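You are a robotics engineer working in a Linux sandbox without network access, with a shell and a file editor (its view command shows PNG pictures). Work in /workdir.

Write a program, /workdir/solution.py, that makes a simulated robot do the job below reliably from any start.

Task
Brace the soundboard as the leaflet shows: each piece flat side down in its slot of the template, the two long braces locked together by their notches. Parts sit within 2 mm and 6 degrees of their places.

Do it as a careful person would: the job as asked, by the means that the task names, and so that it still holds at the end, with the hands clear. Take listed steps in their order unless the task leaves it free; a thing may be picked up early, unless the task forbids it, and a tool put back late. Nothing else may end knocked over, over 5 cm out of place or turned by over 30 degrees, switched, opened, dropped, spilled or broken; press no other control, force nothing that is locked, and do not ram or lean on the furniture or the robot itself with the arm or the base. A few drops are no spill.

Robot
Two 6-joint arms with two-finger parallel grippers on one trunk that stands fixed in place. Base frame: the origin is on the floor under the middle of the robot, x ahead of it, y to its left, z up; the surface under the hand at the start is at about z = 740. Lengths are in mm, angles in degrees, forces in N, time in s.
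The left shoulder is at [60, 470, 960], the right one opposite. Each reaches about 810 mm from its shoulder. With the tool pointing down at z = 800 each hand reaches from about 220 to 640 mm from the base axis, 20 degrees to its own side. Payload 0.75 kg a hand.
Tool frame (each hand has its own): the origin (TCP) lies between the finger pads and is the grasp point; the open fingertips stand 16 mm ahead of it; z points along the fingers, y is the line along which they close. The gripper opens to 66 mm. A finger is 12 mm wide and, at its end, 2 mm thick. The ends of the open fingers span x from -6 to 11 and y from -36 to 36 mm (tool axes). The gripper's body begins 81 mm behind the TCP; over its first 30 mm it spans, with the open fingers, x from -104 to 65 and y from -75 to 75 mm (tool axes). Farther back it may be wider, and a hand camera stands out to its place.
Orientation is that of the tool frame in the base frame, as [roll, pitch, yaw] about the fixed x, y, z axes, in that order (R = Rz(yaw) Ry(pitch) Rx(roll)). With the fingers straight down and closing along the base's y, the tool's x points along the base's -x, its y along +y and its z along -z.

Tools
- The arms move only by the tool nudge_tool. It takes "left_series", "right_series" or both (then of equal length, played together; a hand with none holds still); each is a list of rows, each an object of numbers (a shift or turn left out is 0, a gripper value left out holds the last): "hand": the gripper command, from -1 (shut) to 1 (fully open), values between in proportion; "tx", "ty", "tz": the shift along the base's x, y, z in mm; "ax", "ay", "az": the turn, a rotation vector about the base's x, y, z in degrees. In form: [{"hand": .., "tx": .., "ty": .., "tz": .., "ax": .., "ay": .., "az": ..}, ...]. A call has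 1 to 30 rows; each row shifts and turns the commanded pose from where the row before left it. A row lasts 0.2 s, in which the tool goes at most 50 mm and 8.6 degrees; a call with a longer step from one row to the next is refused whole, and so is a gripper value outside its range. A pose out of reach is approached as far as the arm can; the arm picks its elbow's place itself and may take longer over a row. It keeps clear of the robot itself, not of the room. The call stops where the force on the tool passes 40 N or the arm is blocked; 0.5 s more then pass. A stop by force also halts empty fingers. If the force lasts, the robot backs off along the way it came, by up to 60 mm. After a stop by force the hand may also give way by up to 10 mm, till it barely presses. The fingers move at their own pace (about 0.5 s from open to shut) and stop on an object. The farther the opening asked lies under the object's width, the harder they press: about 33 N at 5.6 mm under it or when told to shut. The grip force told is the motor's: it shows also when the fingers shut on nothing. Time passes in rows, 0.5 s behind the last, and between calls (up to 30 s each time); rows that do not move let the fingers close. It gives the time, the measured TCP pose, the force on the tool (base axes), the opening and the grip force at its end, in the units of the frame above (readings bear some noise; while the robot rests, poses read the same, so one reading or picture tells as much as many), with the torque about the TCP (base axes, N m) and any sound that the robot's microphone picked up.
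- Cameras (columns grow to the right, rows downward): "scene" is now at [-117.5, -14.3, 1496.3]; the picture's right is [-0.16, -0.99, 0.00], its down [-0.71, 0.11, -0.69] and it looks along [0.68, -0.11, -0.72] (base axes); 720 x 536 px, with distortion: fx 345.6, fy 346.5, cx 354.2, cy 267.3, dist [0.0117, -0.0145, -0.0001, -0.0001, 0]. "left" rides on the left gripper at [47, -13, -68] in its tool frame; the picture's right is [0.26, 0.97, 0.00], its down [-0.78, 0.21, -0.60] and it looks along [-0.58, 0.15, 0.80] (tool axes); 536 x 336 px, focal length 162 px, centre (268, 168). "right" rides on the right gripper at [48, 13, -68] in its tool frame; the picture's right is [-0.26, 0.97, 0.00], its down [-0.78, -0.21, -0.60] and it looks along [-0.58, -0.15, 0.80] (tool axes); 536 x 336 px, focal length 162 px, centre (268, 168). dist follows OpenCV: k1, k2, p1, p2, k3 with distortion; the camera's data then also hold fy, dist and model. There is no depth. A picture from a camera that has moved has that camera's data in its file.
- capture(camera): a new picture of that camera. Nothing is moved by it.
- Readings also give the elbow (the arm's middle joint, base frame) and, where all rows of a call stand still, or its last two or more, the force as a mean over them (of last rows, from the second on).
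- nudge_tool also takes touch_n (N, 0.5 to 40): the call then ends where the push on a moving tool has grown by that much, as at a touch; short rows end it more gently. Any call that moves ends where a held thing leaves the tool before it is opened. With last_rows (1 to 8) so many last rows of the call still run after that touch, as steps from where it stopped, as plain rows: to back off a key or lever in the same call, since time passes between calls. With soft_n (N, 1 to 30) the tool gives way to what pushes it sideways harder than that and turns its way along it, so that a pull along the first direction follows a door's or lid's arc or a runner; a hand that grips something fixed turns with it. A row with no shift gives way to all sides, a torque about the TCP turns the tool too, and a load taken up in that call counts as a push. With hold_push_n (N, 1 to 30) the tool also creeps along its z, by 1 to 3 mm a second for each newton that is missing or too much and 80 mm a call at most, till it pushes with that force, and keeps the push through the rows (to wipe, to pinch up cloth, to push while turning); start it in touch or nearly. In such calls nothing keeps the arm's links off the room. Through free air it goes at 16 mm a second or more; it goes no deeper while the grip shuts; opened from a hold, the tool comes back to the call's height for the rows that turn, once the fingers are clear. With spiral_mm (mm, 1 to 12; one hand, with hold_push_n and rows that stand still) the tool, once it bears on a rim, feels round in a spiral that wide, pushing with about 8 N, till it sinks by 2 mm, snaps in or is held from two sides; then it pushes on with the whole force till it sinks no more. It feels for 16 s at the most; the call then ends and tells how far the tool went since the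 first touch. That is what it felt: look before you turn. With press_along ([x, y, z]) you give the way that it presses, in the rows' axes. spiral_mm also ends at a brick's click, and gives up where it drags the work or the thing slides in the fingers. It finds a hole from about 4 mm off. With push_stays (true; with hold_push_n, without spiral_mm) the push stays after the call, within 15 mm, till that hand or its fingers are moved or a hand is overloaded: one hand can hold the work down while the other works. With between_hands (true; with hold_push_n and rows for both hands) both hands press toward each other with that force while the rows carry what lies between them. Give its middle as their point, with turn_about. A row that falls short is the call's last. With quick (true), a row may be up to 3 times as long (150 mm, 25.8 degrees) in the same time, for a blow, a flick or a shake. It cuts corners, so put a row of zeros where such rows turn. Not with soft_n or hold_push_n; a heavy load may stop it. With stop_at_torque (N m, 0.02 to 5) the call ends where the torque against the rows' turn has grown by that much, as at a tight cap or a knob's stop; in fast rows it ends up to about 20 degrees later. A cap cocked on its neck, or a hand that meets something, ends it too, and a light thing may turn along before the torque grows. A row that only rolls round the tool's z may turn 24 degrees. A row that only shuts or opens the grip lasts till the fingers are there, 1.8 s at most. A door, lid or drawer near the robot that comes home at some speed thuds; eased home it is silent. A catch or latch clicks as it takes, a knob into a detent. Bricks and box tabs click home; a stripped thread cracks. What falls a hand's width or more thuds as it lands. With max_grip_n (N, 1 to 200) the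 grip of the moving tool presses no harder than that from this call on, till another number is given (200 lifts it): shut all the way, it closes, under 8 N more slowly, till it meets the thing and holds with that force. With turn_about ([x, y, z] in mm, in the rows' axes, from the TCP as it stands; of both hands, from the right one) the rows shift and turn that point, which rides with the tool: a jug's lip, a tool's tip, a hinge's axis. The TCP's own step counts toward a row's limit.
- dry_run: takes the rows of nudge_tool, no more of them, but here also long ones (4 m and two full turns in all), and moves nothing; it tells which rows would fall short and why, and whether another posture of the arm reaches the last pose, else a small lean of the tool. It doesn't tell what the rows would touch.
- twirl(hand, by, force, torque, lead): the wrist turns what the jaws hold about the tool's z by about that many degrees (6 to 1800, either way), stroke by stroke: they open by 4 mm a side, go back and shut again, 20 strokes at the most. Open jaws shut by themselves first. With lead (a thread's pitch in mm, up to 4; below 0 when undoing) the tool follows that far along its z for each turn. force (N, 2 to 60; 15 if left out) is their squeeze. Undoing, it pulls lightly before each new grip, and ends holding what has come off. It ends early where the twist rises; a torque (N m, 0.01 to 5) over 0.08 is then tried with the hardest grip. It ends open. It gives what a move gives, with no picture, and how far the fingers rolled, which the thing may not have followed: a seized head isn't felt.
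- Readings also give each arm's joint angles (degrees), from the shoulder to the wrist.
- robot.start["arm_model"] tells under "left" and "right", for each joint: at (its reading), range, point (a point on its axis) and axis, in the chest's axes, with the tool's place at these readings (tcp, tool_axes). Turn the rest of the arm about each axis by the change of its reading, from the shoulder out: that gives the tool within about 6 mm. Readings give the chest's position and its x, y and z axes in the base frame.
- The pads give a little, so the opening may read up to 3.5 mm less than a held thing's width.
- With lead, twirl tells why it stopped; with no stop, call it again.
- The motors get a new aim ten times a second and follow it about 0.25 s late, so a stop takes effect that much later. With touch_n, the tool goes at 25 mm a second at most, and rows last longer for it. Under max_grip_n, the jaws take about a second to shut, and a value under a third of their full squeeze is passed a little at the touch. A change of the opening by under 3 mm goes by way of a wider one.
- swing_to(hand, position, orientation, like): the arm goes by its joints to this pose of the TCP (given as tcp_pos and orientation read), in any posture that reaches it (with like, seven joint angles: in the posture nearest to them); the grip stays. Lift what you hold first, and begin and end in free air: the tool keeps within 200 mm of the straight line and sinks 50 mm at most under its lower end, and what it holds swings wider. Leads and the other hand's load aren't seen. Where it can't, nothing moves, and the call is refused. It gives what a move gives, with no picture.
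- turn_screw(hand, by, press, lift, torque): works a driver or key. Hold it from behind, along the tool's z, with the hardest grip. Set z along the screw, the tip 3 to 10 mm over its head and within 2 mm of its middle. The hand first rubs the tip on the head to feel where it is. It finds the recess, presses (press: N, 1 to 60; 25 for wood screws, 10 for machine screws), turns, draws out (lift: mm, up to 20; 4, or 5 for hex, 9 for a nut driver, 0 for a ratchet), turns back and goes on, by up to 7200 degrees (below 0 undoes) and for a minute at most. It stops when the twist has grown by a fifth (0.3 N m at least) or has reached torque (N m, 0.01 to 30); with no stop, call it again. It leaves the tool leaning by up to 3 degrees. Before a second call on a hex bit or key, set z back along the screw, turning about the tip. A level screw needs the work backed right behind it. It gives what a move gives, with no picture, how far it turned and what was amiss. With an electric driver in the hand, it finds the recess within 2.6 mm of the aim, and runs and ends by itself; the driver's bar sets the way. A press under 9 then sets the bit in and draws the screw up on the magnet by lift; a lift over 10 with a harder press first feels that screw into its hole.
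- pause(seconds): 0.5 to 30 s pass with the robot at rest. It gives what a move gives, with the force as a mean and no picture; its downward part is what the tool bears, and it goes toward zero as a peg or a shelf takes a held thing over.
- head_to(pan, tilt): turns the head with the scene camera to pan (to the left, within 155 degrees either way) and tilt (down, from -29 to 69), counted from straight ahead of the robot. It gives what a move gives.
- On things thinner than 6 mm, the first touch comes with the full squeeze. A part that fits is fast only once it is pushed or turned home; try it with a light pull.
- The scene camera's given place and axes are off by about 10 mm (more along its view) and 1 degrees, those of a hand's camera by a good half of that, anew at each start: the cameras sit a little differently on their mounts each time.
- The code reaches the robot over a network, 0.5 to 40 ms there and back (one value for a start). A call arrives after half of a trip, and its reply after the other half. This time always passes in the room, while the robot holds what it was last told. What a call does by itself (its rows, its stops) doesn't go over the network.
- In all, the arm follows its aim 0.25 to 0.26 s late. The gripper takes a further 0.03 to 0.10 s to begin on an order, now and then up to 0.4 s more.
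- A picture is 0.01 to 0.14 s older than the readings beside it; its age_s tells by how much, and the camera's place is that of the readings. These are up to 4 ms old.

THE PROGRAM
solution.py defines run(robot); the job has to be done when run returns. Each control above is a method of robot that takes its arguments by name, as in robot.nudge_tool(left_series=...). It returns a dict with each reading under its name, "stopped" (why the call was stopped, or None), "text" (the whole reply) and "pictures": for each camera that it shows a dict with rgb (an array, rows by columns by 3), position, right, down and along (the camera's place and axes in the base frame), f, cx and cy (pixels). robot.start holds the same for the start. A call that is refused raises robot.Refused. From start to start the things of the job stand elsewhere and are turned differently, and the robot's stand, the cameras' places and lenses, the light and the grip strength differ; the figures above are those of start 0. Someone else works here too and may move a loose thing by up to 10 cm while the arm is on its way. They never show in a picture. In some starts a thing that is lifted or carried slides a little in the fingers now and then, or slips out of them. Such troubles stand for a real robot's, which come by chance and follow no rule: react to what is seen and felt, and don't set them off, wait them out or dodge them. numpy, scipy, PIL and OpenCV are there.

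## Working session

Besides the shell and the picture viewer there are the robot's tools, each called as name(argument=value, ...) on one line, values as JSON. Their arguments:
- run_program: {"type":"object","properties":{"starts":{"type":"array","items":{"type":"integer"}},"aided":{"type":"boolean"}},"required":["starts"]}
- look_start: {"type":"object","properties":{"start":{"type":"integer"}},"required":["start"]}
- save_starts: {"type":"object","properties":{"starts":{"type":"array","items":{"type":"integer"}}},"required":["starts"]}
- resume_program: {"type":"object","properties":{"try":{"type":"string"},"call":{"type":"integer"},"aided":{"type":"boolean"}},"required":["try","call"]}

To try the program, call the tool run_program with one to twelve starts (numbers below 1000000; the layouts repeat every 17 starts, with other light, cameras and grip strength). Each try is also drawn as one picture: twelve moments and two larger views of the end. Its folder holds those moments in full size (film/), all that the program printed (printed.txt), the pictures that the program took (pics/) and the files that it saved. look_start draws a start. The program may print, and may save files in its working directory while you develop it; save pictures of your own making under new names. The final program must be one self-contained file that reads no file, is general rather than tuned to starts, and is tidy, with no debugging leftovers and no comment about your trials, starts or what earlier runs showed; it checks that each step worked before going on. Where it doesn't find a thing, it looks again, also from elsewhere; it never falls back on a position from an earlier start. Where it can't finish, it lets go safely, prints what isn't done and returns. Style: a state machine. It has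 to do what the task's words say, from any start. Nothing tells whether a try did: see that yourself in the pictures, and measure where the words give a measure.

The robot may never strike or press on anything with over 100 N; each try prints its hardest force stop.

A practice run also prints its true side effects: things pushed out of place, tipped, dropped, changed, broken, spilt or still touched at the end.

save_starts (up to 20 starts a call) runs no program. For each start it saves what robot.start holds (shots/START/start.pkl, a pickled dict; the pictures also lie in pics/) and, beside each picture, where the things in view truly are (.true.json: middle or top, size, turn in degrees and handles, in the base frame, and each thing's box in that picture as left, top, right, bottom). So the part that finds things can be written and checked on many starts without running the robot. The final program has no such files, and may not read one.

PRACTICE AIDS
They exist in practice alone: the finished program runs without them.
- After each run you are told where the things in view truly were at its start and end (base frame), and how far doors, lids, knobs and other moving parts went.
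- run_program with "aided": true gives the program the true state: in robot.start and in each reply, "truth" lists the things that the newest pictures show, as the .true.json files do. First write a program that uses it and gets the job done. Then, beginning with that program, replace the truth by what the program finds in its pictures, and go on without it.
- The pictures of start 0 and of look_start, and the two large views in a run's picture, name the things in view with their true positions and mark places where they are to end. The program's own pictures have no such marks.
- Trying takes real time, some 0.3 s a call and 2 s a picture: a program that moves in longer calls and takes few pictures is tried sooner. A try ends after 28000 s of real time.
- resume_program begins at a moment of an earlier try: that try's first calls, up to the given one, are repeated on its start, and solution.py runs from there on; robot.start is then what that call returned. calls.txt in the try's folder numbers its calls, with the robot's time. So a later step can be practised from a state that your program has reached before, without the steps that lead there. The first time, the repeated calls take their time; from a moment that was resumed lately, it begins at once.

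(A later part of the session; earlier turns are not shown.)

```bash
cd /workdir; cp -r src tmp/src_v7; cat src/k_skill.py
```

```text
# ----------------------------------------------------------------------------
# Finding out exactly how a piece lies
# ----------------------------------------------------------------------------

LYING = spread_of(4, 4, 0.7, 1, 0.3, 4)
ANYHOW = spread_of(4, 4, 4, 8, 5, 5)
IN_HAND = spread_of(3, 0.4, 1.5, 0.8, 3, 0.5)
IN_SLOT = spread_of(2, 2, 2, 5, 2, 2)


class Lost(Trouble):
    """A piece isn't where it was thought to be."""

    def __init__(self, piece):
        super().__init__(f"the {piece.kind} isn't where it should be")


def measure(rig, piece, views, expected, spread):
    """The piece's pose by these views, searched for about the expected one."""
    shape, others = piece.shape, rig.neighbours(piece)
    fit = Fit(shape, views, expected, expected, spread, others)
    for seed in range(2):
        if fit.share > 0.85:
            break
        start = settle(shape, views, expected, spread * (1 + 2 * seed), seed=seed)[0]
        fit = max(fit, Fit(shape, views, start, expected, spread, others), key=lambda each: each.worth)
    return fit


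def sure(fit, piece):
    if fit.share < 0.55:
        raise Lost(piece)
    return fit


def another_view(rig, piece, spread, views):
    """These views and, where there is a place for it, one more from elsewhere."""
    arm = rig.nearest(piece.pose[:3, 3])
    rig.park(rig.other(arm))
    view = rig.view_of(arm, piece, spread, lambda camera: all(norm(camera.eye - other.eye) > 70 for other in views))
    return views + [view] if view else views


def credible(fit, relief):
    """Whether much of the outline shows in two views, round something of wood that stands out from all that is known."""
    shape, hits, ground = fit.shape, sorted(map(len, fit.hits)), relief.ground
    core = apply(fit.pose, shape.bulk.reshape(-1, 2, 3).mean(1) * [1, 0.4, 1])
    heights = np.where(relief.known > ground.fixed, relief.known, ground.floor)
    return (fit.worth > 0.72 and hits[-2:][0] > 0.35 * len(shape.plain.points)
            and shape.merit(fit.views, fit.pose[None])[0] > 0.3 and np.percentile(relief.over(heights, core), 35) > -0.8)


def hunt(rig, piece, places):
    """Look closely for a piece over these places, however it may lie; whether it is there."""
    views, fits, relief, before = [], [], rig.relief(piece), (piece.shape, piece.pose)
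    for _ in range(3):
        views = another_view(rig, piece, ANYHOW, views)
    for piece.shape in looks(piece.kind) if views else ():
        found = candidates(piece.shape, views + [rig.scene], places, stances(piece.shape), 4)
        fits += [measure(rig, piece, views, pose, ANYHOW) for pose, merit in found if merit > 0.15]
    for rank, fit in enumerate(sorted(fits, key=lambda fit: -fit.worth)):
        piece.shape, piece.pose = fit.shape, fit.pose
        if not rank and fit.worth > 0.8 and not credible(fit, relief):
            views = another_view(rig, piece, fit.spread, views)
            fit = measure(rig, piece, views, fit.pose, ANYHOW)
        if credible(fit, relief):
            piece.lies_as(fit, shoulder(rig.nearest(fit.pose[:3, 3]).side))
            piece.views, piece.tumbled = views, False
            return True
    piece.shape, piece.pose = before
    return False


def from_the_side(piece, camera):
    x, y, z = apply(inverse(piece.pose), camera.eye)
    return abs(y) > max(0.6 * z, 1.2 * abs(x))


def examine(rig, piece):
    """Look closely at a piece, and find which way a long brace lies; whether it lies about as was thought."""
    arm, notch = rig.nearest(piece.pose[:3, 3]), piece.shape.notch
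    rig.park(rig.other(arm))
    view = rig.view_of(arm, piece, LYING, lambda camera: not notch or from_the_side(piece, camera))
    if not view:
        return False
    fits = [measure(rig, piece, [view], piece.pose @ turn("z", yaw), LYING) for yaw in ((0, 180) if notch else (0,))]
    fit = max(fits, key=lambda each: each.worth)
    if fit.share > 0.82:
        piece.pose, piece.views = fit.pose, [view]
    return fit.share > 0.82


def tell_apart(rig, piece):
    """See whether this long brace has its notch on top or below; the other one is of the other kind."""
    def shows_notch(camera):
        return from_the_side(piece, camera) and camera.sees(notch_pixels(camera, piece.pose)).all()

    view = next(filter(shows_notch, piece.views), None) or rig.view_of(rig.nearest(piece.pose[:3, 3]), piece, LYING, shows_notch)
    if not view:
        raise Trouble("the notch can't be looked at")
    view = sure(measure(rig, piece, [view], piece.pose, spread_of(*[0.01] * 6)), piece).views[0]
    above, below = notch_contrasts(view, piece.pose)
    for other in rig.pieces:
        if other.shape.notch:
            other.kind = "notched long brace" if (above > below) == (other is piece) else "lapped long brace"
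            other.shape, other.told_apart = SHAPES[other.kind], True


def inspect(rig, arm, second_view=lambda spread: None):
    """Measure how the piece lies in the hand, by the hand's own camera and a second view."""
    piece, own = arm.load, rig.look(arm)
    arm.adopt(own)
    expected = piece.pose = arm.pose @ arm.hold
    fit = measure(rig, piece, [own], expected, IN_HAND)
    view = second_view(fit.spread)
    if view:
        fit = measure(rig, piece, [own, view], expected, IN_HAND)
    arm.adopt(sure(fit, piece).views[0])
    piece.pose, arm.hold = fit.pose, inverse(arm.pose) @ fit.pose


def seated(rig, piece, goal, views, most_roll):
    """Whether a piece lies flat on the floor of its slot; more views are taken till that is clear."""
    for more in (2, 1, 0):
        fit = measure(rig, piece, views, goal, IN_SLOT)
        along, across, heights, roll = misfit(piece.shape, fit.pose, goal)
        debug_check(piece, fit, goal, max(along, across), heights)
        clear = fit.share > 0.55 and (piece.shape.blur(fit.spread) < 0.75 or not more)
        if clear and max(along, across) < 1.8 and heights[-1] < 1.4 and roll < most_roll:
            piece.pose = goal
            return True
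        if more:
            views = another_view(rig, piece, fit.spread if fit.share > 0.55 else IN_SLOT, views)
    piece.pose, piece.views = sure(fit, piece).pose, views
    return False


# ----------------------------------------------------------------------------
# Handling a piece
# ----------------------------------------------------------------------------

def backed(tool, distance):
    """The tool that far back from its place, as near to straight up as the lean of its fingers allows."""
    return shift(*distance * unit(-DOWN - tool[2, 1] * tool[:3, 1])) @ tool


def come_over(rig, piece, arm, tool, opening=FULLY_OPEN):
    """Bring a hand over its place on a piece, and measure the piece again with that hand's own camera."""
    rig.park(rig.other(arm))
    if opening < arm.opening - 3:
        arm.set_fingers(opening)
    rig.travel(arm, raised(piece.pose @ tool, 30))
    spread = ANYHOW if piece.views[1:] else LYING
    fit = sure(measure(rig, piece, piece.views + [rig.look(arm)], piece.pose, spread), piece)
    if len(fit.hits[-1]) < 0.5 * fit.shown[-1]:
        raise Lost(piece)
    arm.adopt(fit.views[-1])
    piece.pose, piece.views = fit.pose, []


def close_on(rig, piece, grip, approach):
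    """Lower the fingers from over a piece, and shut them on it."""
    arm, tool, relief = grip.arm, piece.pose @ approach.tool, rig.relief(piece)
    arm.set_fingers(approach.opening)
    sunk = max(-relief.over(relief.known, apply(tool, finger_points(approach.opening))).min(), 0)
    arm.glide(backed(tool, 16), within=1.5)
    arm.glide(raised(tool, sunk), pace=4, within=0.9 if grip.low else 1.3, tries=3)
    if sunk:
        arm.press([(tool, NO_FORCE, 3), (tool, 1.5 * DOWN, 2)])
    debug("grasp", rig, arm, tool)
    if not -2.3 < arm.astray(tool)[2] - sunk < (1.6 if grip.low else 3):
        raise Trouble(f"the fingers don't get to their place on the {piece.kind}")
    arm.set_fingers(0)
    arm.span = grip.span
    if not arm.grips():
        raise Trouble(f"the fingers missed the {piece.kind}")
    seen = offset(approach.tool, inverse(piece.pose) @ arm.pose)
    arm.hold = inverse(grip.pose @ twist(seen * [1, 0, 1, 0, 1, 0]))


def take(rig, piece, move):
    grip, arm = move.grip, move.grip.arm
    come_over(rig, piece, arm, move.approach.tool, move.approach.opening if grip.by_ends else FULLY_OPEN)
    close_on(rig, piece, grip, move.approach)
    arm.load, piece.shape = piece, piece.shape.plain
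    arm.rise(15)


def hand_over(rig, move, slot):
    """Hold a fallen piece out for the other hand, which takes it by its sides; gives that hand's move."""
    giver, taker, piece = move.grip.arm, rig.other(move.grip.arm), move.grip.arm.load
    rig.park(taker)
    rig.travel(giver, move.goal @ inverse(giver.hold))
    inspect(rig, giver)
    upright = Piece(piece.kind, piece.pose @ inverse(piece.shape.as_upright))
    move = Planner(rig, upright, slot).best(giver)[1]
    if not move:
        raise Trouble(f"the {taker.side} hand can't take the {piece.kind} over")
    rig.travel(taker, backed(upright.pose @ move.approach.tool, 45))
    taker.adopt(rig.look(taker))
    try:
        close_on(rig, upright, move.grip, move.approach)
        taker.load, giver.load, piece.shape = piece, None, upright.shape
    finally:
        empty = giver if taker.load else taker
        empty.set_fingers(piece.shape.height + 2 * TAKING_GAP)
        empty.glide(empty.pose @ shift(z=-45), pace=4)
        empty.set_fingers(FULLY_OPEN)
    return move


def steady(rig, piece, arm, stations):
    """Hold a piece upright in its slot while the other hand works at these poses; whether there was room for that."""
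    way = Planner(rig, piece, piece.slot).steadying(arm, stations)
    path = way and rig.route(arm, raised(piece.pose @ way[1].tool, 30), rig.relief())
    if path:
        arm.move(path)
        arm.adopt(rig.look(arm))
        close_on(rig, piece, *way)
    return bool(path)


def withdraw(arm, lean=0):
    """Take the hand off a piece; fingers that lean go out along themselves first."""
    if lean:
        arm.glide(arm.pose @ shift(z=-12), pace=2)
    arm.rise(22)
    arm.set_fingers(FULLY_OPEN)


def let_go(arm, pose=None):
    """Open the fingers on a piece that will come to rest at this pose."""
    arm.set_fingers(arm.span + LEAVING_GAP)
    if arm.load:
        debug("opened", arm.rig, arm, pose)
        arm.load.pose, arm.load = pose, None


def set_down(rig, move):
    arm, piece = move.grip.arm, move.grip.arm.load
    tool = move.goal @ tipped(piece.shape, move.lean) @ inverse(arm.hold)
    rig.park(rig.other(arm))
    rig.travel(arm, raised(tool, 14))
    arm.adopt(rig.look(arm))
    arm.glide(raised(tool, 6), pace=3, within=1.5)
    arm.press([(tool, NO_FORCE, 7), (tool, 2.5 * DOWN, 4)])
    debug("down", rig, arm, move.goal)
    arm.ease()
    let_go(arm, move.goal)
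    if piece.shape.fallen and move.lean:
        piece.pose, piece.shape, piece.tumbled = move.goal @ piece.shape.standing_at, SHAPES[piece.kind], True
    withdraw(arm, move.lean)


def press_home(rig, piece, goal, arm, touch):
    """Bear on a piece that is nearly in its slot with the shut fingertips, and draw it the rest of the way."""
    come_over(rig, piece, arm, touch.tool)
    tool = piece.pose @ touch.tool
    step = (apply(goal, touch.spot) - apply(piece.pose, touch.spot)) * [1, 1, 0]
    if misfit(piece.shape, piece.pose, goal)[3] > 10:
        step = 0.65 * (step @ goal[:3, 1]) * goal[:3, 1]
    arm.set_fingers(0)
    arm.glide(raised(tool, 5), pace=4, within=1)
    arm.press([(tool, NO_FORCE, 6), (tool, 2.5 * DOWN, 3)])
    debug("touch", rig, arm, tool)
    force = 2.5 * DOWN
    if norm(step) > 0.6:
        force = arm.slide(tool, arm.astray(tool) * [1, 1, 0] + step + 0.8 * unit(step), unit(step), force)
    arm.press([(arm.pushing[0], force + 4.5 * DOWN, 4)])
    debug("drawn", rig, arm, tool)
    arm.ease()
    withdraw(arm)


class Insertion:
    """Dips a corner of a piece into its slot, slides it into the slot's corner, and lays the piece flat."""

    def __init__(self, rig, move, attempt):
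        self.rig, self.arm, self.goal, self.last_lean = rig, move.grip.arm, move.goal, move.lean
        self.shape, self.attempt, self.steadied = self.arm.load.shape, attempt, False
        relief = rig.relief()
        rooms = {way: self.room(way, relief) for way in dips(self.shape, inverse(self.arm.hold), move.lean)}
        ways = [way for way in rooms if rooms[way] > 2] or [way for way in rooms if rooms[way] > -3]
        if not ways:
            raise Trouble(f"the {self.arm.load.kind} can't be put in from this grip")
        pointing = 0 if self.shape.thin else (self.goal @ inverse(self.arm.hold))[:3, 2] @ self.goal[:3, 0]
        ways.sort(key=lambda way: -min(rooms[way], 25) - 40 * pointing * np.sign(way[1]))
        if self.shape.notch == "down":
            ways = [max(ways, key=lambda way: norm(self.tool(*way)[:3, 3] - shoulder(rig.other(self.arm).side)))]
        self.lean, self.pitch = ways[attempt % len(ways)]
        self.along, self.across = np.copysign(1, self.pitch) * self.goal[:3, 0], -np.sign(self.lean) * self.goal[:3, 1]
        self.stations = [self.tool(lean, self.pitch, height=height) for lean in (self.lean, move.lean) for height in (0, 23)]
        self.arm.goal = self.goal  # debug

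    def room(self, way, relief):
        """The room that this way of dipping leaves the joints; less where the fingers come close to other pieces."""
        low, high = self.tool(*way, (1, 1), 1), self.tool(*way, (2, 2), 13)
        close = relief.over(relief.known, apply(low, finger_points(self.arm.opening + 3))).min() < -0.5
        return min(self.arm.solve(low)[1], self.arm.solve(high)[1], 1 if close else np.inf)

    def tool(self, lean, pitch, inward=(0, 0), height=0.0):
        """The tool's pose with the piece tipped, and that far from touching the slot's end and its side."""
        end, side = inward + SLOT_DEPTH * np.tan(np.abs([pitch, lean]) * DEG) - SLOT_PLAY
        at = shift(-np.sign(pitch) * end, np.sign(lean) * side, height)
        return self.goal @ at @ tipped(self.shape, lean, pitch) @ inverse(self.arm.hold)

    def hover(self, inward, rim):
        """Bring the piece over the rim, and measure it there."""
        rig, arm = self.rig, self.arm
        rig.park(rig.other(arm))
        rig.travel(arm, self.tool(self.lean, self.pitch, inward, rim + 7))
        inspect(rig, arm, lambda spread: rig.view_of(rig.other(arm), arm.load, spread, stations=self.stations))

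    def land(self, inward, rim, floor, weights):
        """Lower the piece with the least weight that gets it down, and slide it to the side.
        Gives the pose and the force that hold it there."""
        arm = self.arm
        arm.glide(self.tool(self.lean, self.pitch, inward, rim + 3), pace=3, within=0.8)
        debug("hover", self.rig, arm, self.goal)
        if self.shape.thin:
            arm.contact = apply(arm.hold, low_corner(self.shape, self.lean, self.pitch))
        down, step = self.tool(self.lean, self.pitch, inward, floor), inward[1] * self.across
        stations = [(down, NO_FORCE, int(rim - floor) + 5)]
        for weight in weights:
            arm.press(stations + [(down, weight * DOWN, 3)])
            debug("landed", self.rig, arm, self.goal)
            stations = []
            if arm.astray(down)[2] < 0.5:
                break
        return arm.slid(down, step), arm.slide(down, step + 0.2 * self.across, self.across, weight * DOWN)

    def lay_thin(self):
        """Lead one end into the slot's end. The piece then turns flat between the fingers as they come down."""
        self.hover((3.5, 2.2), SLOT_DEPTH)
        arm, force = self.arm, self.land((3.5, 2.2), SLOT_DEPTH, 0.3, (0.5, 1.2, 2))[1]
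        level = self.tool(0, self.pitch, (3.5, 0))
        arm.press([(level, force + 1.5 * self.across, 6)])
        force = arm.slide(level, 3.7 * self.along, self.along, force)
        if not arm.grips():
            raise Trouble(f"the {arm.load.kind} has turned over in the fingers")
        arm.contact = FINGERTIP
        tool = self.tool(0, self.pitch, (THIN_DIP * np.tan(abs(self.pitch) * DEG / 2), 0))
        tool = raised(tool, FLOOR_Z + SLOT_DEPTH - apply(tool, finger_points(arm.opening))[:, 2].min())
        force = force * [1, 1, 0] + 4 * DOWN + 2 * self.along
        arm.press([(tool, force, 9), (tool, force + 2 * DOWN, 3)])
        debug("flat", self.rig, arm, tool @ arm.hold)

    def into_corner(self):
        self.hover((3, 1.8), SLOT_DEPTH)
        arm, (beside_wall, force) = self.arm, self.land((3, 1.8), SLOT_DEPTH, 0.3, [3])
        force = arm.slide(beside_wall, 3.2 * self.along, self.along, force)
        flat = self.tool(self.last_lean and self.lean, 0)
        if self.last_lean:
            arm.press([(flat, force + 2 * DOWN, 8), (flat, 4 * DOWN + (force @ self.across + 1) * self.across, 3)])
        else:
            arm.press([(flat, force + 2 * DOWN + self.along + 1.5 * self.across, 8), (flat, 6 * DOWN, 3)])
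        debug("flat", self.rig, arm, self.goal)
        if not self.is_in():
            raise Trouble(f"the {arm.load.kind} didn't go in")

    def over_notch(self):
        """Lead the lapped brace into the other's notch, feel along till its own takes, and work it down."""
        rig, arm = self.rig, self.arm
        self.hover((0, 1.2), 2 * NOTCH_DEPTH)
        self.steadied = self.attempt < 3 and steady(rig, rig.long_brace("up"), rig.other(arm), self.stations)
        beside_wall, force = self.land((0, 1.2), 2 * NOTCH_DEPTH, 2, [2])

        def sunk():
            return arm.astray(beside_wall)[2] < 2.7

        for along in (0, 1.2, -1.2, 2.4, -2.4, 0):
            if not sunk():
                way = np.sign(along - arm.astray(beside_wall) @ self.along) * self.along
                arm.slide(beside_wall, along * self.along, way, force, sunk)
        if not sunk():
            raise Trouble("the notches don't meet")
        flat = self.tool(0, 0)
        ways = (-0.6 * self.across, self.along, 0.6 * self.across, -self.along)
        arm.press([(flat, 5 * DOWN + 1.5 * self.across, 8)]
                  + [(arm.slid(flat, way), 4 * DOWN + (5 if self.steadied else 3) * way, 4) for way in ways] + [(flat, 6 * DOWN, 3)])
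        debug("flat", rig, arm, self.goal)

    def is_in(self):
        """Whether the low edge is seen inside the slot, so that the piece may be let go."""
        rig, arm = self.rig, self.arm
        inspect(rig, arm, lambda spread: rig.look(rig.other(arm)))
        debug("seen", rig, arm, self.goal)
        along, across, heights, _ = misfit(self.shape, arm.load.pose, self.goal)
        if self.last_lean:
            return heights[0] < 1.4 and heights[1] < 2.2 and along < 2.2 and across < 1.8 + abs(self.last_lean) / 25
        return heights[-1] < 2 and across < 1.8 and along < 3.5

    def run(self):
        arm = self.arm
        if self.shape.thin:
            self.lay_thin()
        elif self.shape.notch == "down":
            self.over_notch()
        else:
            self.into_corner()
        arm.ease(DOWN + 3 * bool(self.last_lean) * self.across)
        let_go(arm, self.goal)
        if self.last_lean:
            arm.set_fingers(arm.span + TAKING_GAP + 3)
        withdraw(arm, self.last_lean)
        if self.steadied:
            let_go(self.rig.other(arm))
            withdraw(self.rig.other(arm))
```

```bash
cd /workdir; cat src/j_plan.py; cat tmp/exp8.py tmp/build.sh tmp/only.sh
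```

```text
# ----------------------------------------------------------------------------
# Choosing a hand and a grip. What one grip can't carry to its slot is set down
# on the way, where either hand can take it again.
# ----------------------------------------------------------------------------

TAKING_GAP, NARROW_GAP, LEAVING_GAP = 13.0, 8.0, 5.0
DIP, THIN_DIP = 3.0, 12.0
RELAY_COST = 3.0
MEETING_HEIGHT = 860.0
PITCHES = (-24, -12, 0, 10, 20, 28, 35, 41, 46, 50)
# Where the arm can't reach with a small piece upright, it lets it go leaning, and the piece falls back by itself
LAST_LEANS = (0, 13.5, 17, 20, 23, 26, 29, 32)

# The tool's pose in the piece's frame before the fingers close, their opening, and their lean against the piece
Approach = namedtuple("Approach", "tool opening lean")
# Where a move ends, the piece's pose there, and the lean that it is let go with
End = Enum("End", "SLOT STOP OTHER_HAND")
Move = namedtuple("Move", "grip approach end goal lean")
# A spot on a piece's top, and the tool's pose with its shut fingertips there, both in the piece's frame
Touch = namedtuple("Touch", "spot tool")


class Grip:
    """How a hand holds a piece, by its sides or by its ends: the tool's pose in the piece's frame.
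    A low grip reaches down to the piece's foot; only a thin piece can be put in its slot from one."""

    def __init__(self, arm, shape, along, heading, pitch, low=False):
        self.arm, self.shape, self.along, self.heading, self.pitch = arm, shape, along, heading, pitch
        self.by_ends, self.low, self.last_lean = heading % 180 > 0, low or shape.thin, 0
        self.span, self.finishes = shape.length if self.by_ends else shape.width, not low
        self.may_skew = shape.small and not self.by_ends and (low or pitch < 30)
        self.tip = np.array([along, 3 * np.sin(heading * DEG), (1.2 if self.low else 5.5) + 5 * abs(np.sin(pitch * DEG))])
        self.pose = tool_pose(self.tip, heading, pitch)
        handy = 0.5 * shape.length if shape.thin or low else 0.2 * shape.length - 3.5
        self.cost = ((pitch - 8) / 28) ** 2 + (along / handy) ** 2 + low + self.by_ends

    def leans(self, roll):
        """The leans against a piece with this roll that the fingers may come with."""
        if self.shape.thin and abs(roll) > 25:
            return -0.45 * roll, -0.6 * roll
        return (0,) if self.low else (0, -10, 10, -18, 18, -25, 25, -31, 31)

    def approach(self, skew, lean, gap):
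        """A piece may be taken askew: the closing fingers bring it into line."""
        deeper = shift(z=-self.shape.thin * self.span / 2 * abs(np.tan(lean * DEG)))
        tool = deeper @ shift(*self.tip) @ turn("z", skew) @ turn("x", lean) @ shift(*-self.tip) @ self.pose
        return Approach(tool, round((self.span + 17 * abs(np.sin(skew * DEG))) / np.cos(skew * DEG) + gap), lean)


class EdgeGrip(Grip):
    """A thin piece that leans steeply is held by its faces at the upper edge, and later left to fall flat."""

    def __init__(self, arm, shape, along, heading, pitch, side):
        super().__init__(arm, shape, along, heading, pitch, True)
        self.span, self.last_lean = shape.height, 55 * side
        self.tip = np.array([along, side * (shape.width / 2 - 7), shape.height / 2])
        self.pose = shift(*self.tip) @ turn("x", -90 * side) @ tool_pose((0, 0, 0), heading, pitch)

    def leans(self, roll):
        return np.sign(roll) * np.array([0, 10, 18])


class TurningGrip(Grip):
    """A fallen piece is held by its ends, with the fingers pointing toward its flat side, to be turned upright."""

    def __init__(self, arm, shape, heading, pitch):
        super().__init__(arm, shape, 0, heading, pitch, True)
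        self.tip[1], self.finishes, self.cost = 2 - shape.width / 2, True, 0
        self.pose = tool_pose(self.tip, heading, pitch)


class PassingGrip(Grip):
    """A long fallen piece is held by its top and its flat side, for the other hand to take it by its sides."""

    def __init__(self, arm, shape, along, heading, pitch):
        super().__init__(arm, shape, along, heading, pitch, True)
        self.finishes = True


def grips_for(arm, shape, roll):
    if shape.on_side and not shape.small:
        alongs = (48, 66, 85) if shape.upright.notch else (shape.upright.profile[2, 0] - 7) * np.array([-1, 1])
        return [PassingGrip(arm, shape, *way) for way in product(shape.way * np.array(alongs), (0, 180), PITCHES)]
    if shape.on_side:
        return ([Grip(arm, shape, *way, True) for way in product((-4, 4), (0, 180), PITCHES)]
                + [TurningGrip(arm, shape, 180 + 90 * sign, sign * pitch) for sign in (1, -1) for pitch in (28, 32, 36, 41)])
    alongs = ((-40, -20, 0) if shape.notch else (-8, 0, 8) if shape.small
              else (-30, -20, -10, 0, 10, 20, 30) if shape.thin else (-24, -12, 0, 12, 24))
    grips = [Grip(arm, shape, *way) for way in product(alongs, (0, 180), PITCHES)]
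    if shape.small:
        grips += [Grip(arm, shape, *way, True) for way in product((-16, -8, 0, 8, 16), (0, 180), PITCHES[5:])]
        grips += [Grip(arm, shape, 0, *way, True) for way in product((90, 270), PITCHES[4:])]
    if shape.thin and abs(roll) > 36:
        grips += [EdgeGrip(arm, shape, *way, np.sign(roll)) for way in product(alongs, (0, 180), PITCHES[:6])]
    return grips


def roll_of(pose):
    return np.arcsin(pose[2, 1]) / DEG


def low_corner(shape, lean, pitch):
    return np.array([np.sign(pitch) * shape.length / 2, -np.sign(lean) * shape.width / 2, 0])


def tipped(shape, lean=0.0, pitch=0.0):
    """A piece tipped onto the edge or the corner that the two turns bring down."""
    corner = low_corner(shape, lean, pitch)
    return shift(*corner) @ turn("x", lean) @ turn("y", pitch) @ shift(*-corner)


def misfit(shape, pose, goal):
    """How far a piece's lower corners are off their places along and across, their heights, lowest first, and its roll."""
    corners, local = shape.corners[::2], inverse(goal) @ pose
    miss = apply(local, corners) - corners
    return *abs(miss[:, :2]).max(0), np.sort(miss[:, 2]), abs(roll_of(local))


def dips(shape, tool, last_lean):
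    """The leans and pitches that bring one corner of a held piece down first."""
    lean = 8.0 if shape.notch == "down" else np.arctan((2.0 if shape.thin else 1.3) / (shape.width - 1.6)) / DEG
    leans = [np.sign(last_lean) * max(lean, abs(last_lean))] if last_lean else [lean, -lean]
    if shape.thin:
        levers = [(end, shape.length / 2 - end * apply(tool, FINGERTIP)[0]) for end in (1, -1)]
        pitches = [end * np.arcsin(THIN_DIP / lever) / DEG for end, lever in levers if lever > 0.33 * shape.length]
    else:
        pitches = [0] if shape.notch == "down" else np.array([DIP, -DIP]) / shape.length / DEG
    return [(lean, pitch) for lean in leans for pitch in pitches]


class Planner:
    """Finds the cheapest next move of a piece toward a slot; shunned are grips that have failed."""

    def __init__(self, rig, piece, slot, shunned=()):
        self.rig, self.piece = rig, piece
        self.shape = shape = piece.shape
        self.relief = rig.relief(piece)
        self.grips = [grip for arm in rig.arms for grip in grips_for(arm, shape, roll_of(piece.pose))]
        for grip, failed in product(self.grips, shunned):
            if failed.arm is grip.arm and abs(failed.along - grip.along) < 11:
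                grip.cost += 1 + (failed.pitch == grip.pitch)
        self.goals = [rig.template.slot(slot) @ turn("z", yaw) for yaw in ((0,) if shape.notch else (0, 180))]
        self.end, ending = ((End.OTHER_HAND, self.holding_out) if shape.on_side and not shape.small
                            else (End.STOP, self.tipping_over) if shape.fallen else (End.SLOT, self.inserting))
        self.ends = {grip: ending(grip) if grip.finishes else (np.inf, None, 0) for grip in self.grips}

    def awkwardness(self, arm, tool, opening, slack=0.5):
        """The cost of a pose of the tool; the fingertips may be planned into what is known by the slack."""
        room, relief = arm.solve(tool)[1], self.relief
        if room < 1:
            return np.inf
        fingers, wider = (apply(tool, finger_points(opening + more)) for more in (0, 6))
        over_body = relief.over(relief.near, apply(tool, body_points(arm.side))).min()
        if relief.over(relief.known, fingers).min() < -slack or over_body < 5:
            return np.inf
        crowded = (relief.over(relief.likely, fingers) < -0.5).sum() + 0.5 * (relief.over(relief.likely, wider) < -0.5).sum()
        return 6 / room + 8 / over_body + (0.08 if self.shape.thin else 0.02) * crowded

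    def taking(self, grip, pose, square=False):
        """The least cost of taking the piece at a pose, and the approach for it."""
        shape, roll = self.shape, roll_of(pose)
        slotted = FLOOR_Z - 1.5 < pose[2, 3] < FLOOR_Z + SLOT_DEPTH - 0.5 or abs(roll) > 8
        skews = (0, -15, 15, -30, 30, -45, 45) if grip.may_skew and not (square or slotted) else (0,)
        leans = (0,) if square else grip.leans(roll)
        best = np.inf, None
        slants = {lean: abs(lean) / 10 if shape.thin else np.hypot(lean, lean + roll * (not grip.by_ends)) / 14 for lean in leans}
        for cost, skew, lean, gap in sorted(((abs(skew) / 25 + slants[lean]) ** 2 + extra, skew, lean, gap) for skew in skews
                                            for lean in leans for gap, extra in ((TAKING_GAP, 0), (NARROW_GAP, 2))):
            if cost < best[0]:
                approach = grip.approach(skew, lean, gap)
                slack = (shape.height - 2.2 if shape.thin else 0.5 + 0.1 * abs(roll)) + 0.15 * abs(lean)
                cost += self.awkwardness(grip.arm, pose @ approach.tool, approach.opening, slack)
                best = min(best, (cost, approach), key=first)
        return best

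    def inserting(self, grip):
        """The least cost of putting the piece in its slot, the goal, and the lean that it takes."""
        shape, best = self.shape, (np.inf, None, 0)
        for lean in np.outer(LAST_LEANS, (1, -1)).flat if shape.small else (0,):
            for goal in self.goals:
                for way in dips(shape, grip.pose, 0) if shape.thin else [(lean, 0)]:
                    cost = (max(abs(lean) - 9, 0) / 6) ** 2 + (way[1] / 20) ** 2
                    if cost < best[0]:
                        cost += self.awkwardness(grip.arm, goal @ tipped(shape, *way) @ grip.pose, grip.span + LEAVING_GAP)
                        best = min(best, (cost, goal, lean), key=first)
        return best

    def tipping_over(self, grip):
        """The least cost of tipping a fallen piece onto its next face, its pose before that, and the lean."""
        goals = [place @ inverse(self.shape.standing_at) for place in self.resting_places]
        return min([(np.inf, None, 0)] + [
            (((90 - abs(lean)) / 20) ** 2 + self.awkwardness(grip.arm, goal @ tipped(self.shape, lean) @ grip.pose, grip.span + LEAVING_GAP),
             goal, lean) for goal in goals for lean in self.shape.tipping_leans], key=first)

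    def holding_out(self, grip):
        """The least cost of holding a fallen piece out between the arms, half turned, its pose there, and no lean."""
        goals = [flat_pose(x, 0, MEETING_HEIGHT, 90 - 90 * SIDE[grip.arm.side]) @ turn("x", 45) for x in (400, 350, 450)]
        return min(((self.awkwardness(grip.arm, goal @ grip.pose, grip.span), goal, 0) for goal in goals), key=first)

    @cached_property
    def resting_places(self):
        """Poses on the bench before the board, or on the template, where the piece would lie flat."""
        shape, ground, places = self.shape, self.rig.ground, []
        for x, y, yaw in product(range(-200, 121, 40), (-190, -120, -90, -60), range(0, shape.yaws, 45)):
            pose = self.rig.template.pose @ flat_pose(x, y, 0, yaw)
            cells = ground.cells(apply(pose, shape.bulk * (1 + 5 / shape.high)))
            heights = self.relief.likely[cells] - SLOT_DEPTH * ground.slots[cells]
            top = heights.max()
            if (top in (BENCH_Z, FLOOR_Z + SLOT_DEPTH) and ground.bench[cells].all()
                    and (heights == top).mean() > (0.75 if shape.thin else 0.99)):
                places.append(raised(pose, top - FLOOR_Z))
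        return places

    def stops(self, takes):
        """The moves to a resting place with one of these (cost, grip, approach), and their costs as far as the slot."""
        onward = [grip for grip in self.grips if self.ends[grip][0] < np.inf]
        for place in self.resting_places:
            rest = min((grip.cost + self.ends[grip][0] + self.taking(grip, place, True)[0] for grip in onward), default=np.inf)
            for (cost, grip, approach), yaw in product(takes if rest < np.inf else [], range(0, 360, self.shape.yaws)):
                goal = place @ turn("z", yaw)
                tool = goal @ tipped(self.shape, grip.last_lean) @ grip.pose
                cost += RELAY_COST + rest + self.awkwardness(grip.arm, tool, grip.span + LEAVING_GAP)
                yield cost, Move(grip, approach, End.STOP, goal, grip.last_lean)

    def takes(self):
        """The ways to take the piece where it lies: cost, grip and approach."""
        ways = [(grip, *self.taking(grip, self.piece.pose)) for grip in self.grips]
        return [(cost + grip.cost, grip, approach) for grip, cost, approach in ways if cost < np.inf]

    def takes_from(self, giver):
        """The ways to take the piece out of this hand."""
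        hand, ways = cKDTree(apply(giver.pose, hand_points(giver.side, giver.opening + TAKING_GAP))), []
        for grip in self.grips:
            approach = grip.approach(0, 0, TAKING_GAP + 4)
            tool = self.piece.pose @ approach.tool
            cost = np.inf if grip.arm is giver else grip.cost + self.awkwardness(grip.arm, tool, approach.opening)
            apart = cost < np.inf and hand.query(apply(tool, hand_points(grip.arm.side, approach.opening)))[0].min()
            if apart > 16:
                ways.append((cost + 80 / apart, grip, approach))
        return ways

    def best(self, giver=None):
        """The cost and the move, or None for it."""
        takes, moves = self.takes_from(giver) if giver else self.takes(), [(np.inf, None)]
        moves += [(cost + self.ends[grip][0], Move(grip, approach, self.end, *self.ends[grip][1:]))
                  for cost, grip, approach in takes if not (self.shape.thin and approach.lean)]
        if min(map(first, moves)) > RELAY_COST + min(map(first, takes), default=np.inf):
            moves += self.stops(takes)
        return min(moves, key=first)

    def touching(self):
        """For a piece that is nearly in its slot: its goal, a hand and a touch to press it home with; else None."""
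        shape, pose, ways = self.shape, self.piece.pose, [(np.inf, None)]
        goal = min(self.goals, key=lambda goal: misfit(shape, pose, goal)[0])
        along, across, heights, roll = misfit(shape, pose, goal)
        if shape.fallen or along > 6 or across > 4.5 or heights[0] > (1.5 if shape.thin else 4) or roll > 29:
            return None
        x = 0.2 * shape.length * np.clip(pose[2, 0] * shape.length / 2, -1, 1)
        if shape.notch:
            x = NOTCH_AT if shape.notch == "down" else x * (abs(x - NOTCH_AT) > 14)
        spot = np.array([x, 0, shape.top(x)])
        for arm in self.rig.arms:
            bearing = np.arctan2(*(apply(pose, spot) - shoulder(arm.side))[1::-1]) / DEG
            for pitch in (10, 18, 26, 34, 42):
                tool = tool_pose(apply(pose, spot), bearing, pitch) @ shift(-TIP_HALF_WIDTH)
                cost = (pitch / 20) ** 2 + self.awkwardness(arm, tool, 0)
                ways.append((cost, (goal, arm, Touch(spot, inverse(pose) @ tool))))
        return min(ways, key=first)[1]

    def aside(self, move=None):
        """The move that sets the piece down, from the grip of the move that is under way if there is one; or None."""
        takes = [(0, move.grip, move.approach)] if move else self.takes()
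        return min([(np.inf, None), *self.stops(takes)], key=first)[1]

    def steadying(self, arm, stations):
        """A grip near an end of the piece, and the approach, clear of the other hand at these poses; or None."""
        other, ways = self.rig.other(arm).solid(stations), [(np.inf, None)]
        for way in product((-135, -120, -105, 105, 120, 135), (0, 180), range(-32, 44, 3)):
            grip = Grip(arm, self.shape, *way, True)
            approach = grip.approach(0, 0, TAKING_GAP)
            tool = self.piece.pose @ approach.tool
            cost = grip.cost + self.awkwardness(arm, tool, approach.opening, SLOT_DEPTH)
            if cost < np.inf:
                apart = other.query(np.vstack([apply(raised(tool, height), arm.points()) for height in (0, 30)]))[0].min()
                if apart > HANDS_APART - 4:
                    ways.append((cost + 80 / apart + 20 / self.shape.top(grip.along), (grip, approach)))
        return min(ways, key=first)[1]



RNG = [None]; DROPS = {}
_carry = Job.carry
def carry(self):
    slot = self.open_slots()[0]
    if DROPS.get(slot) and self.move.end is not End.OTHER_HAND:
        DROPS[slot] -= 1
        rig, arm, rng = self.rig, self.move.grip.arm, RNG[0]
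        rig.park(rig.other(arm))
        path = rig.route(arm, raised(self.move.goal @ inverse(arm.hold), 22), rig.relief())
        if path:
            cut = int(len(path) * rng.uniform(0.3, 0.95))
            arm.move(path[:cut])
            roll = rng.choice([0, 35, -35, 45, -45]) * (not self.piece.shape.thin)
            for r in (roll, -roll, 0):
                pose = raised(arm.pose @ arm.hold @ turn("x", r) @ inverse(arm.hold), 6)
                if arm.joints(pose, 0) is not None: break
            arm.glide(pose)
            print("NOTE drop", slot, "roll", r, (arm.pose @ arm.hold)[:3, 3].round(), "call", NCALL[0])
            arm.set_fingers(66)
            raise Trouble("forced drop")
    return _carry(self)
Job.carry = carry
_hand_over = hand_over
def hand_over(rig, move, slot):
    new = _hand_over(rig, move, slot); g = new.grip
    print("NOTE handed over", g.arm.side, g.along, g.heading, g.pitch, new.end.name, "call", NCALL[0])
    return new
_run = run
def run(robot):
    rng = RNG[0] = np.random.default_rng(int(robot.start["pictures"]["scene"]["rgb"].sum()))
    if ONLY:
        ONLY[:] = [["notched long brace", "short tone bar"], ["notched long brace", "lapped long brace"], ["long tone bar", "thick cross bar"], ["long tone bar", "near lower finger brace"], ["short tone bar", "flat neck brace"]][rng.integers(5)]
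        DROPS.update({name: 1 for name in ONLY})
    else:
        DROPS.update({name: 1 for name in rng.choice(list(SLOTS), 3, replace=False)})
    print("NOTE", DROPS)
    _run(robot)
MOST_EFFORT = 12
cd /workdir; cat src/*.py tmp/dbg.py > solution.py; python -c "import solution"
cd /workdir; cat src/*.py tmp/dbg.py | sed "s/^ONLY = None/ONLY = $1/" > solution.py; python -c "import solution"
```

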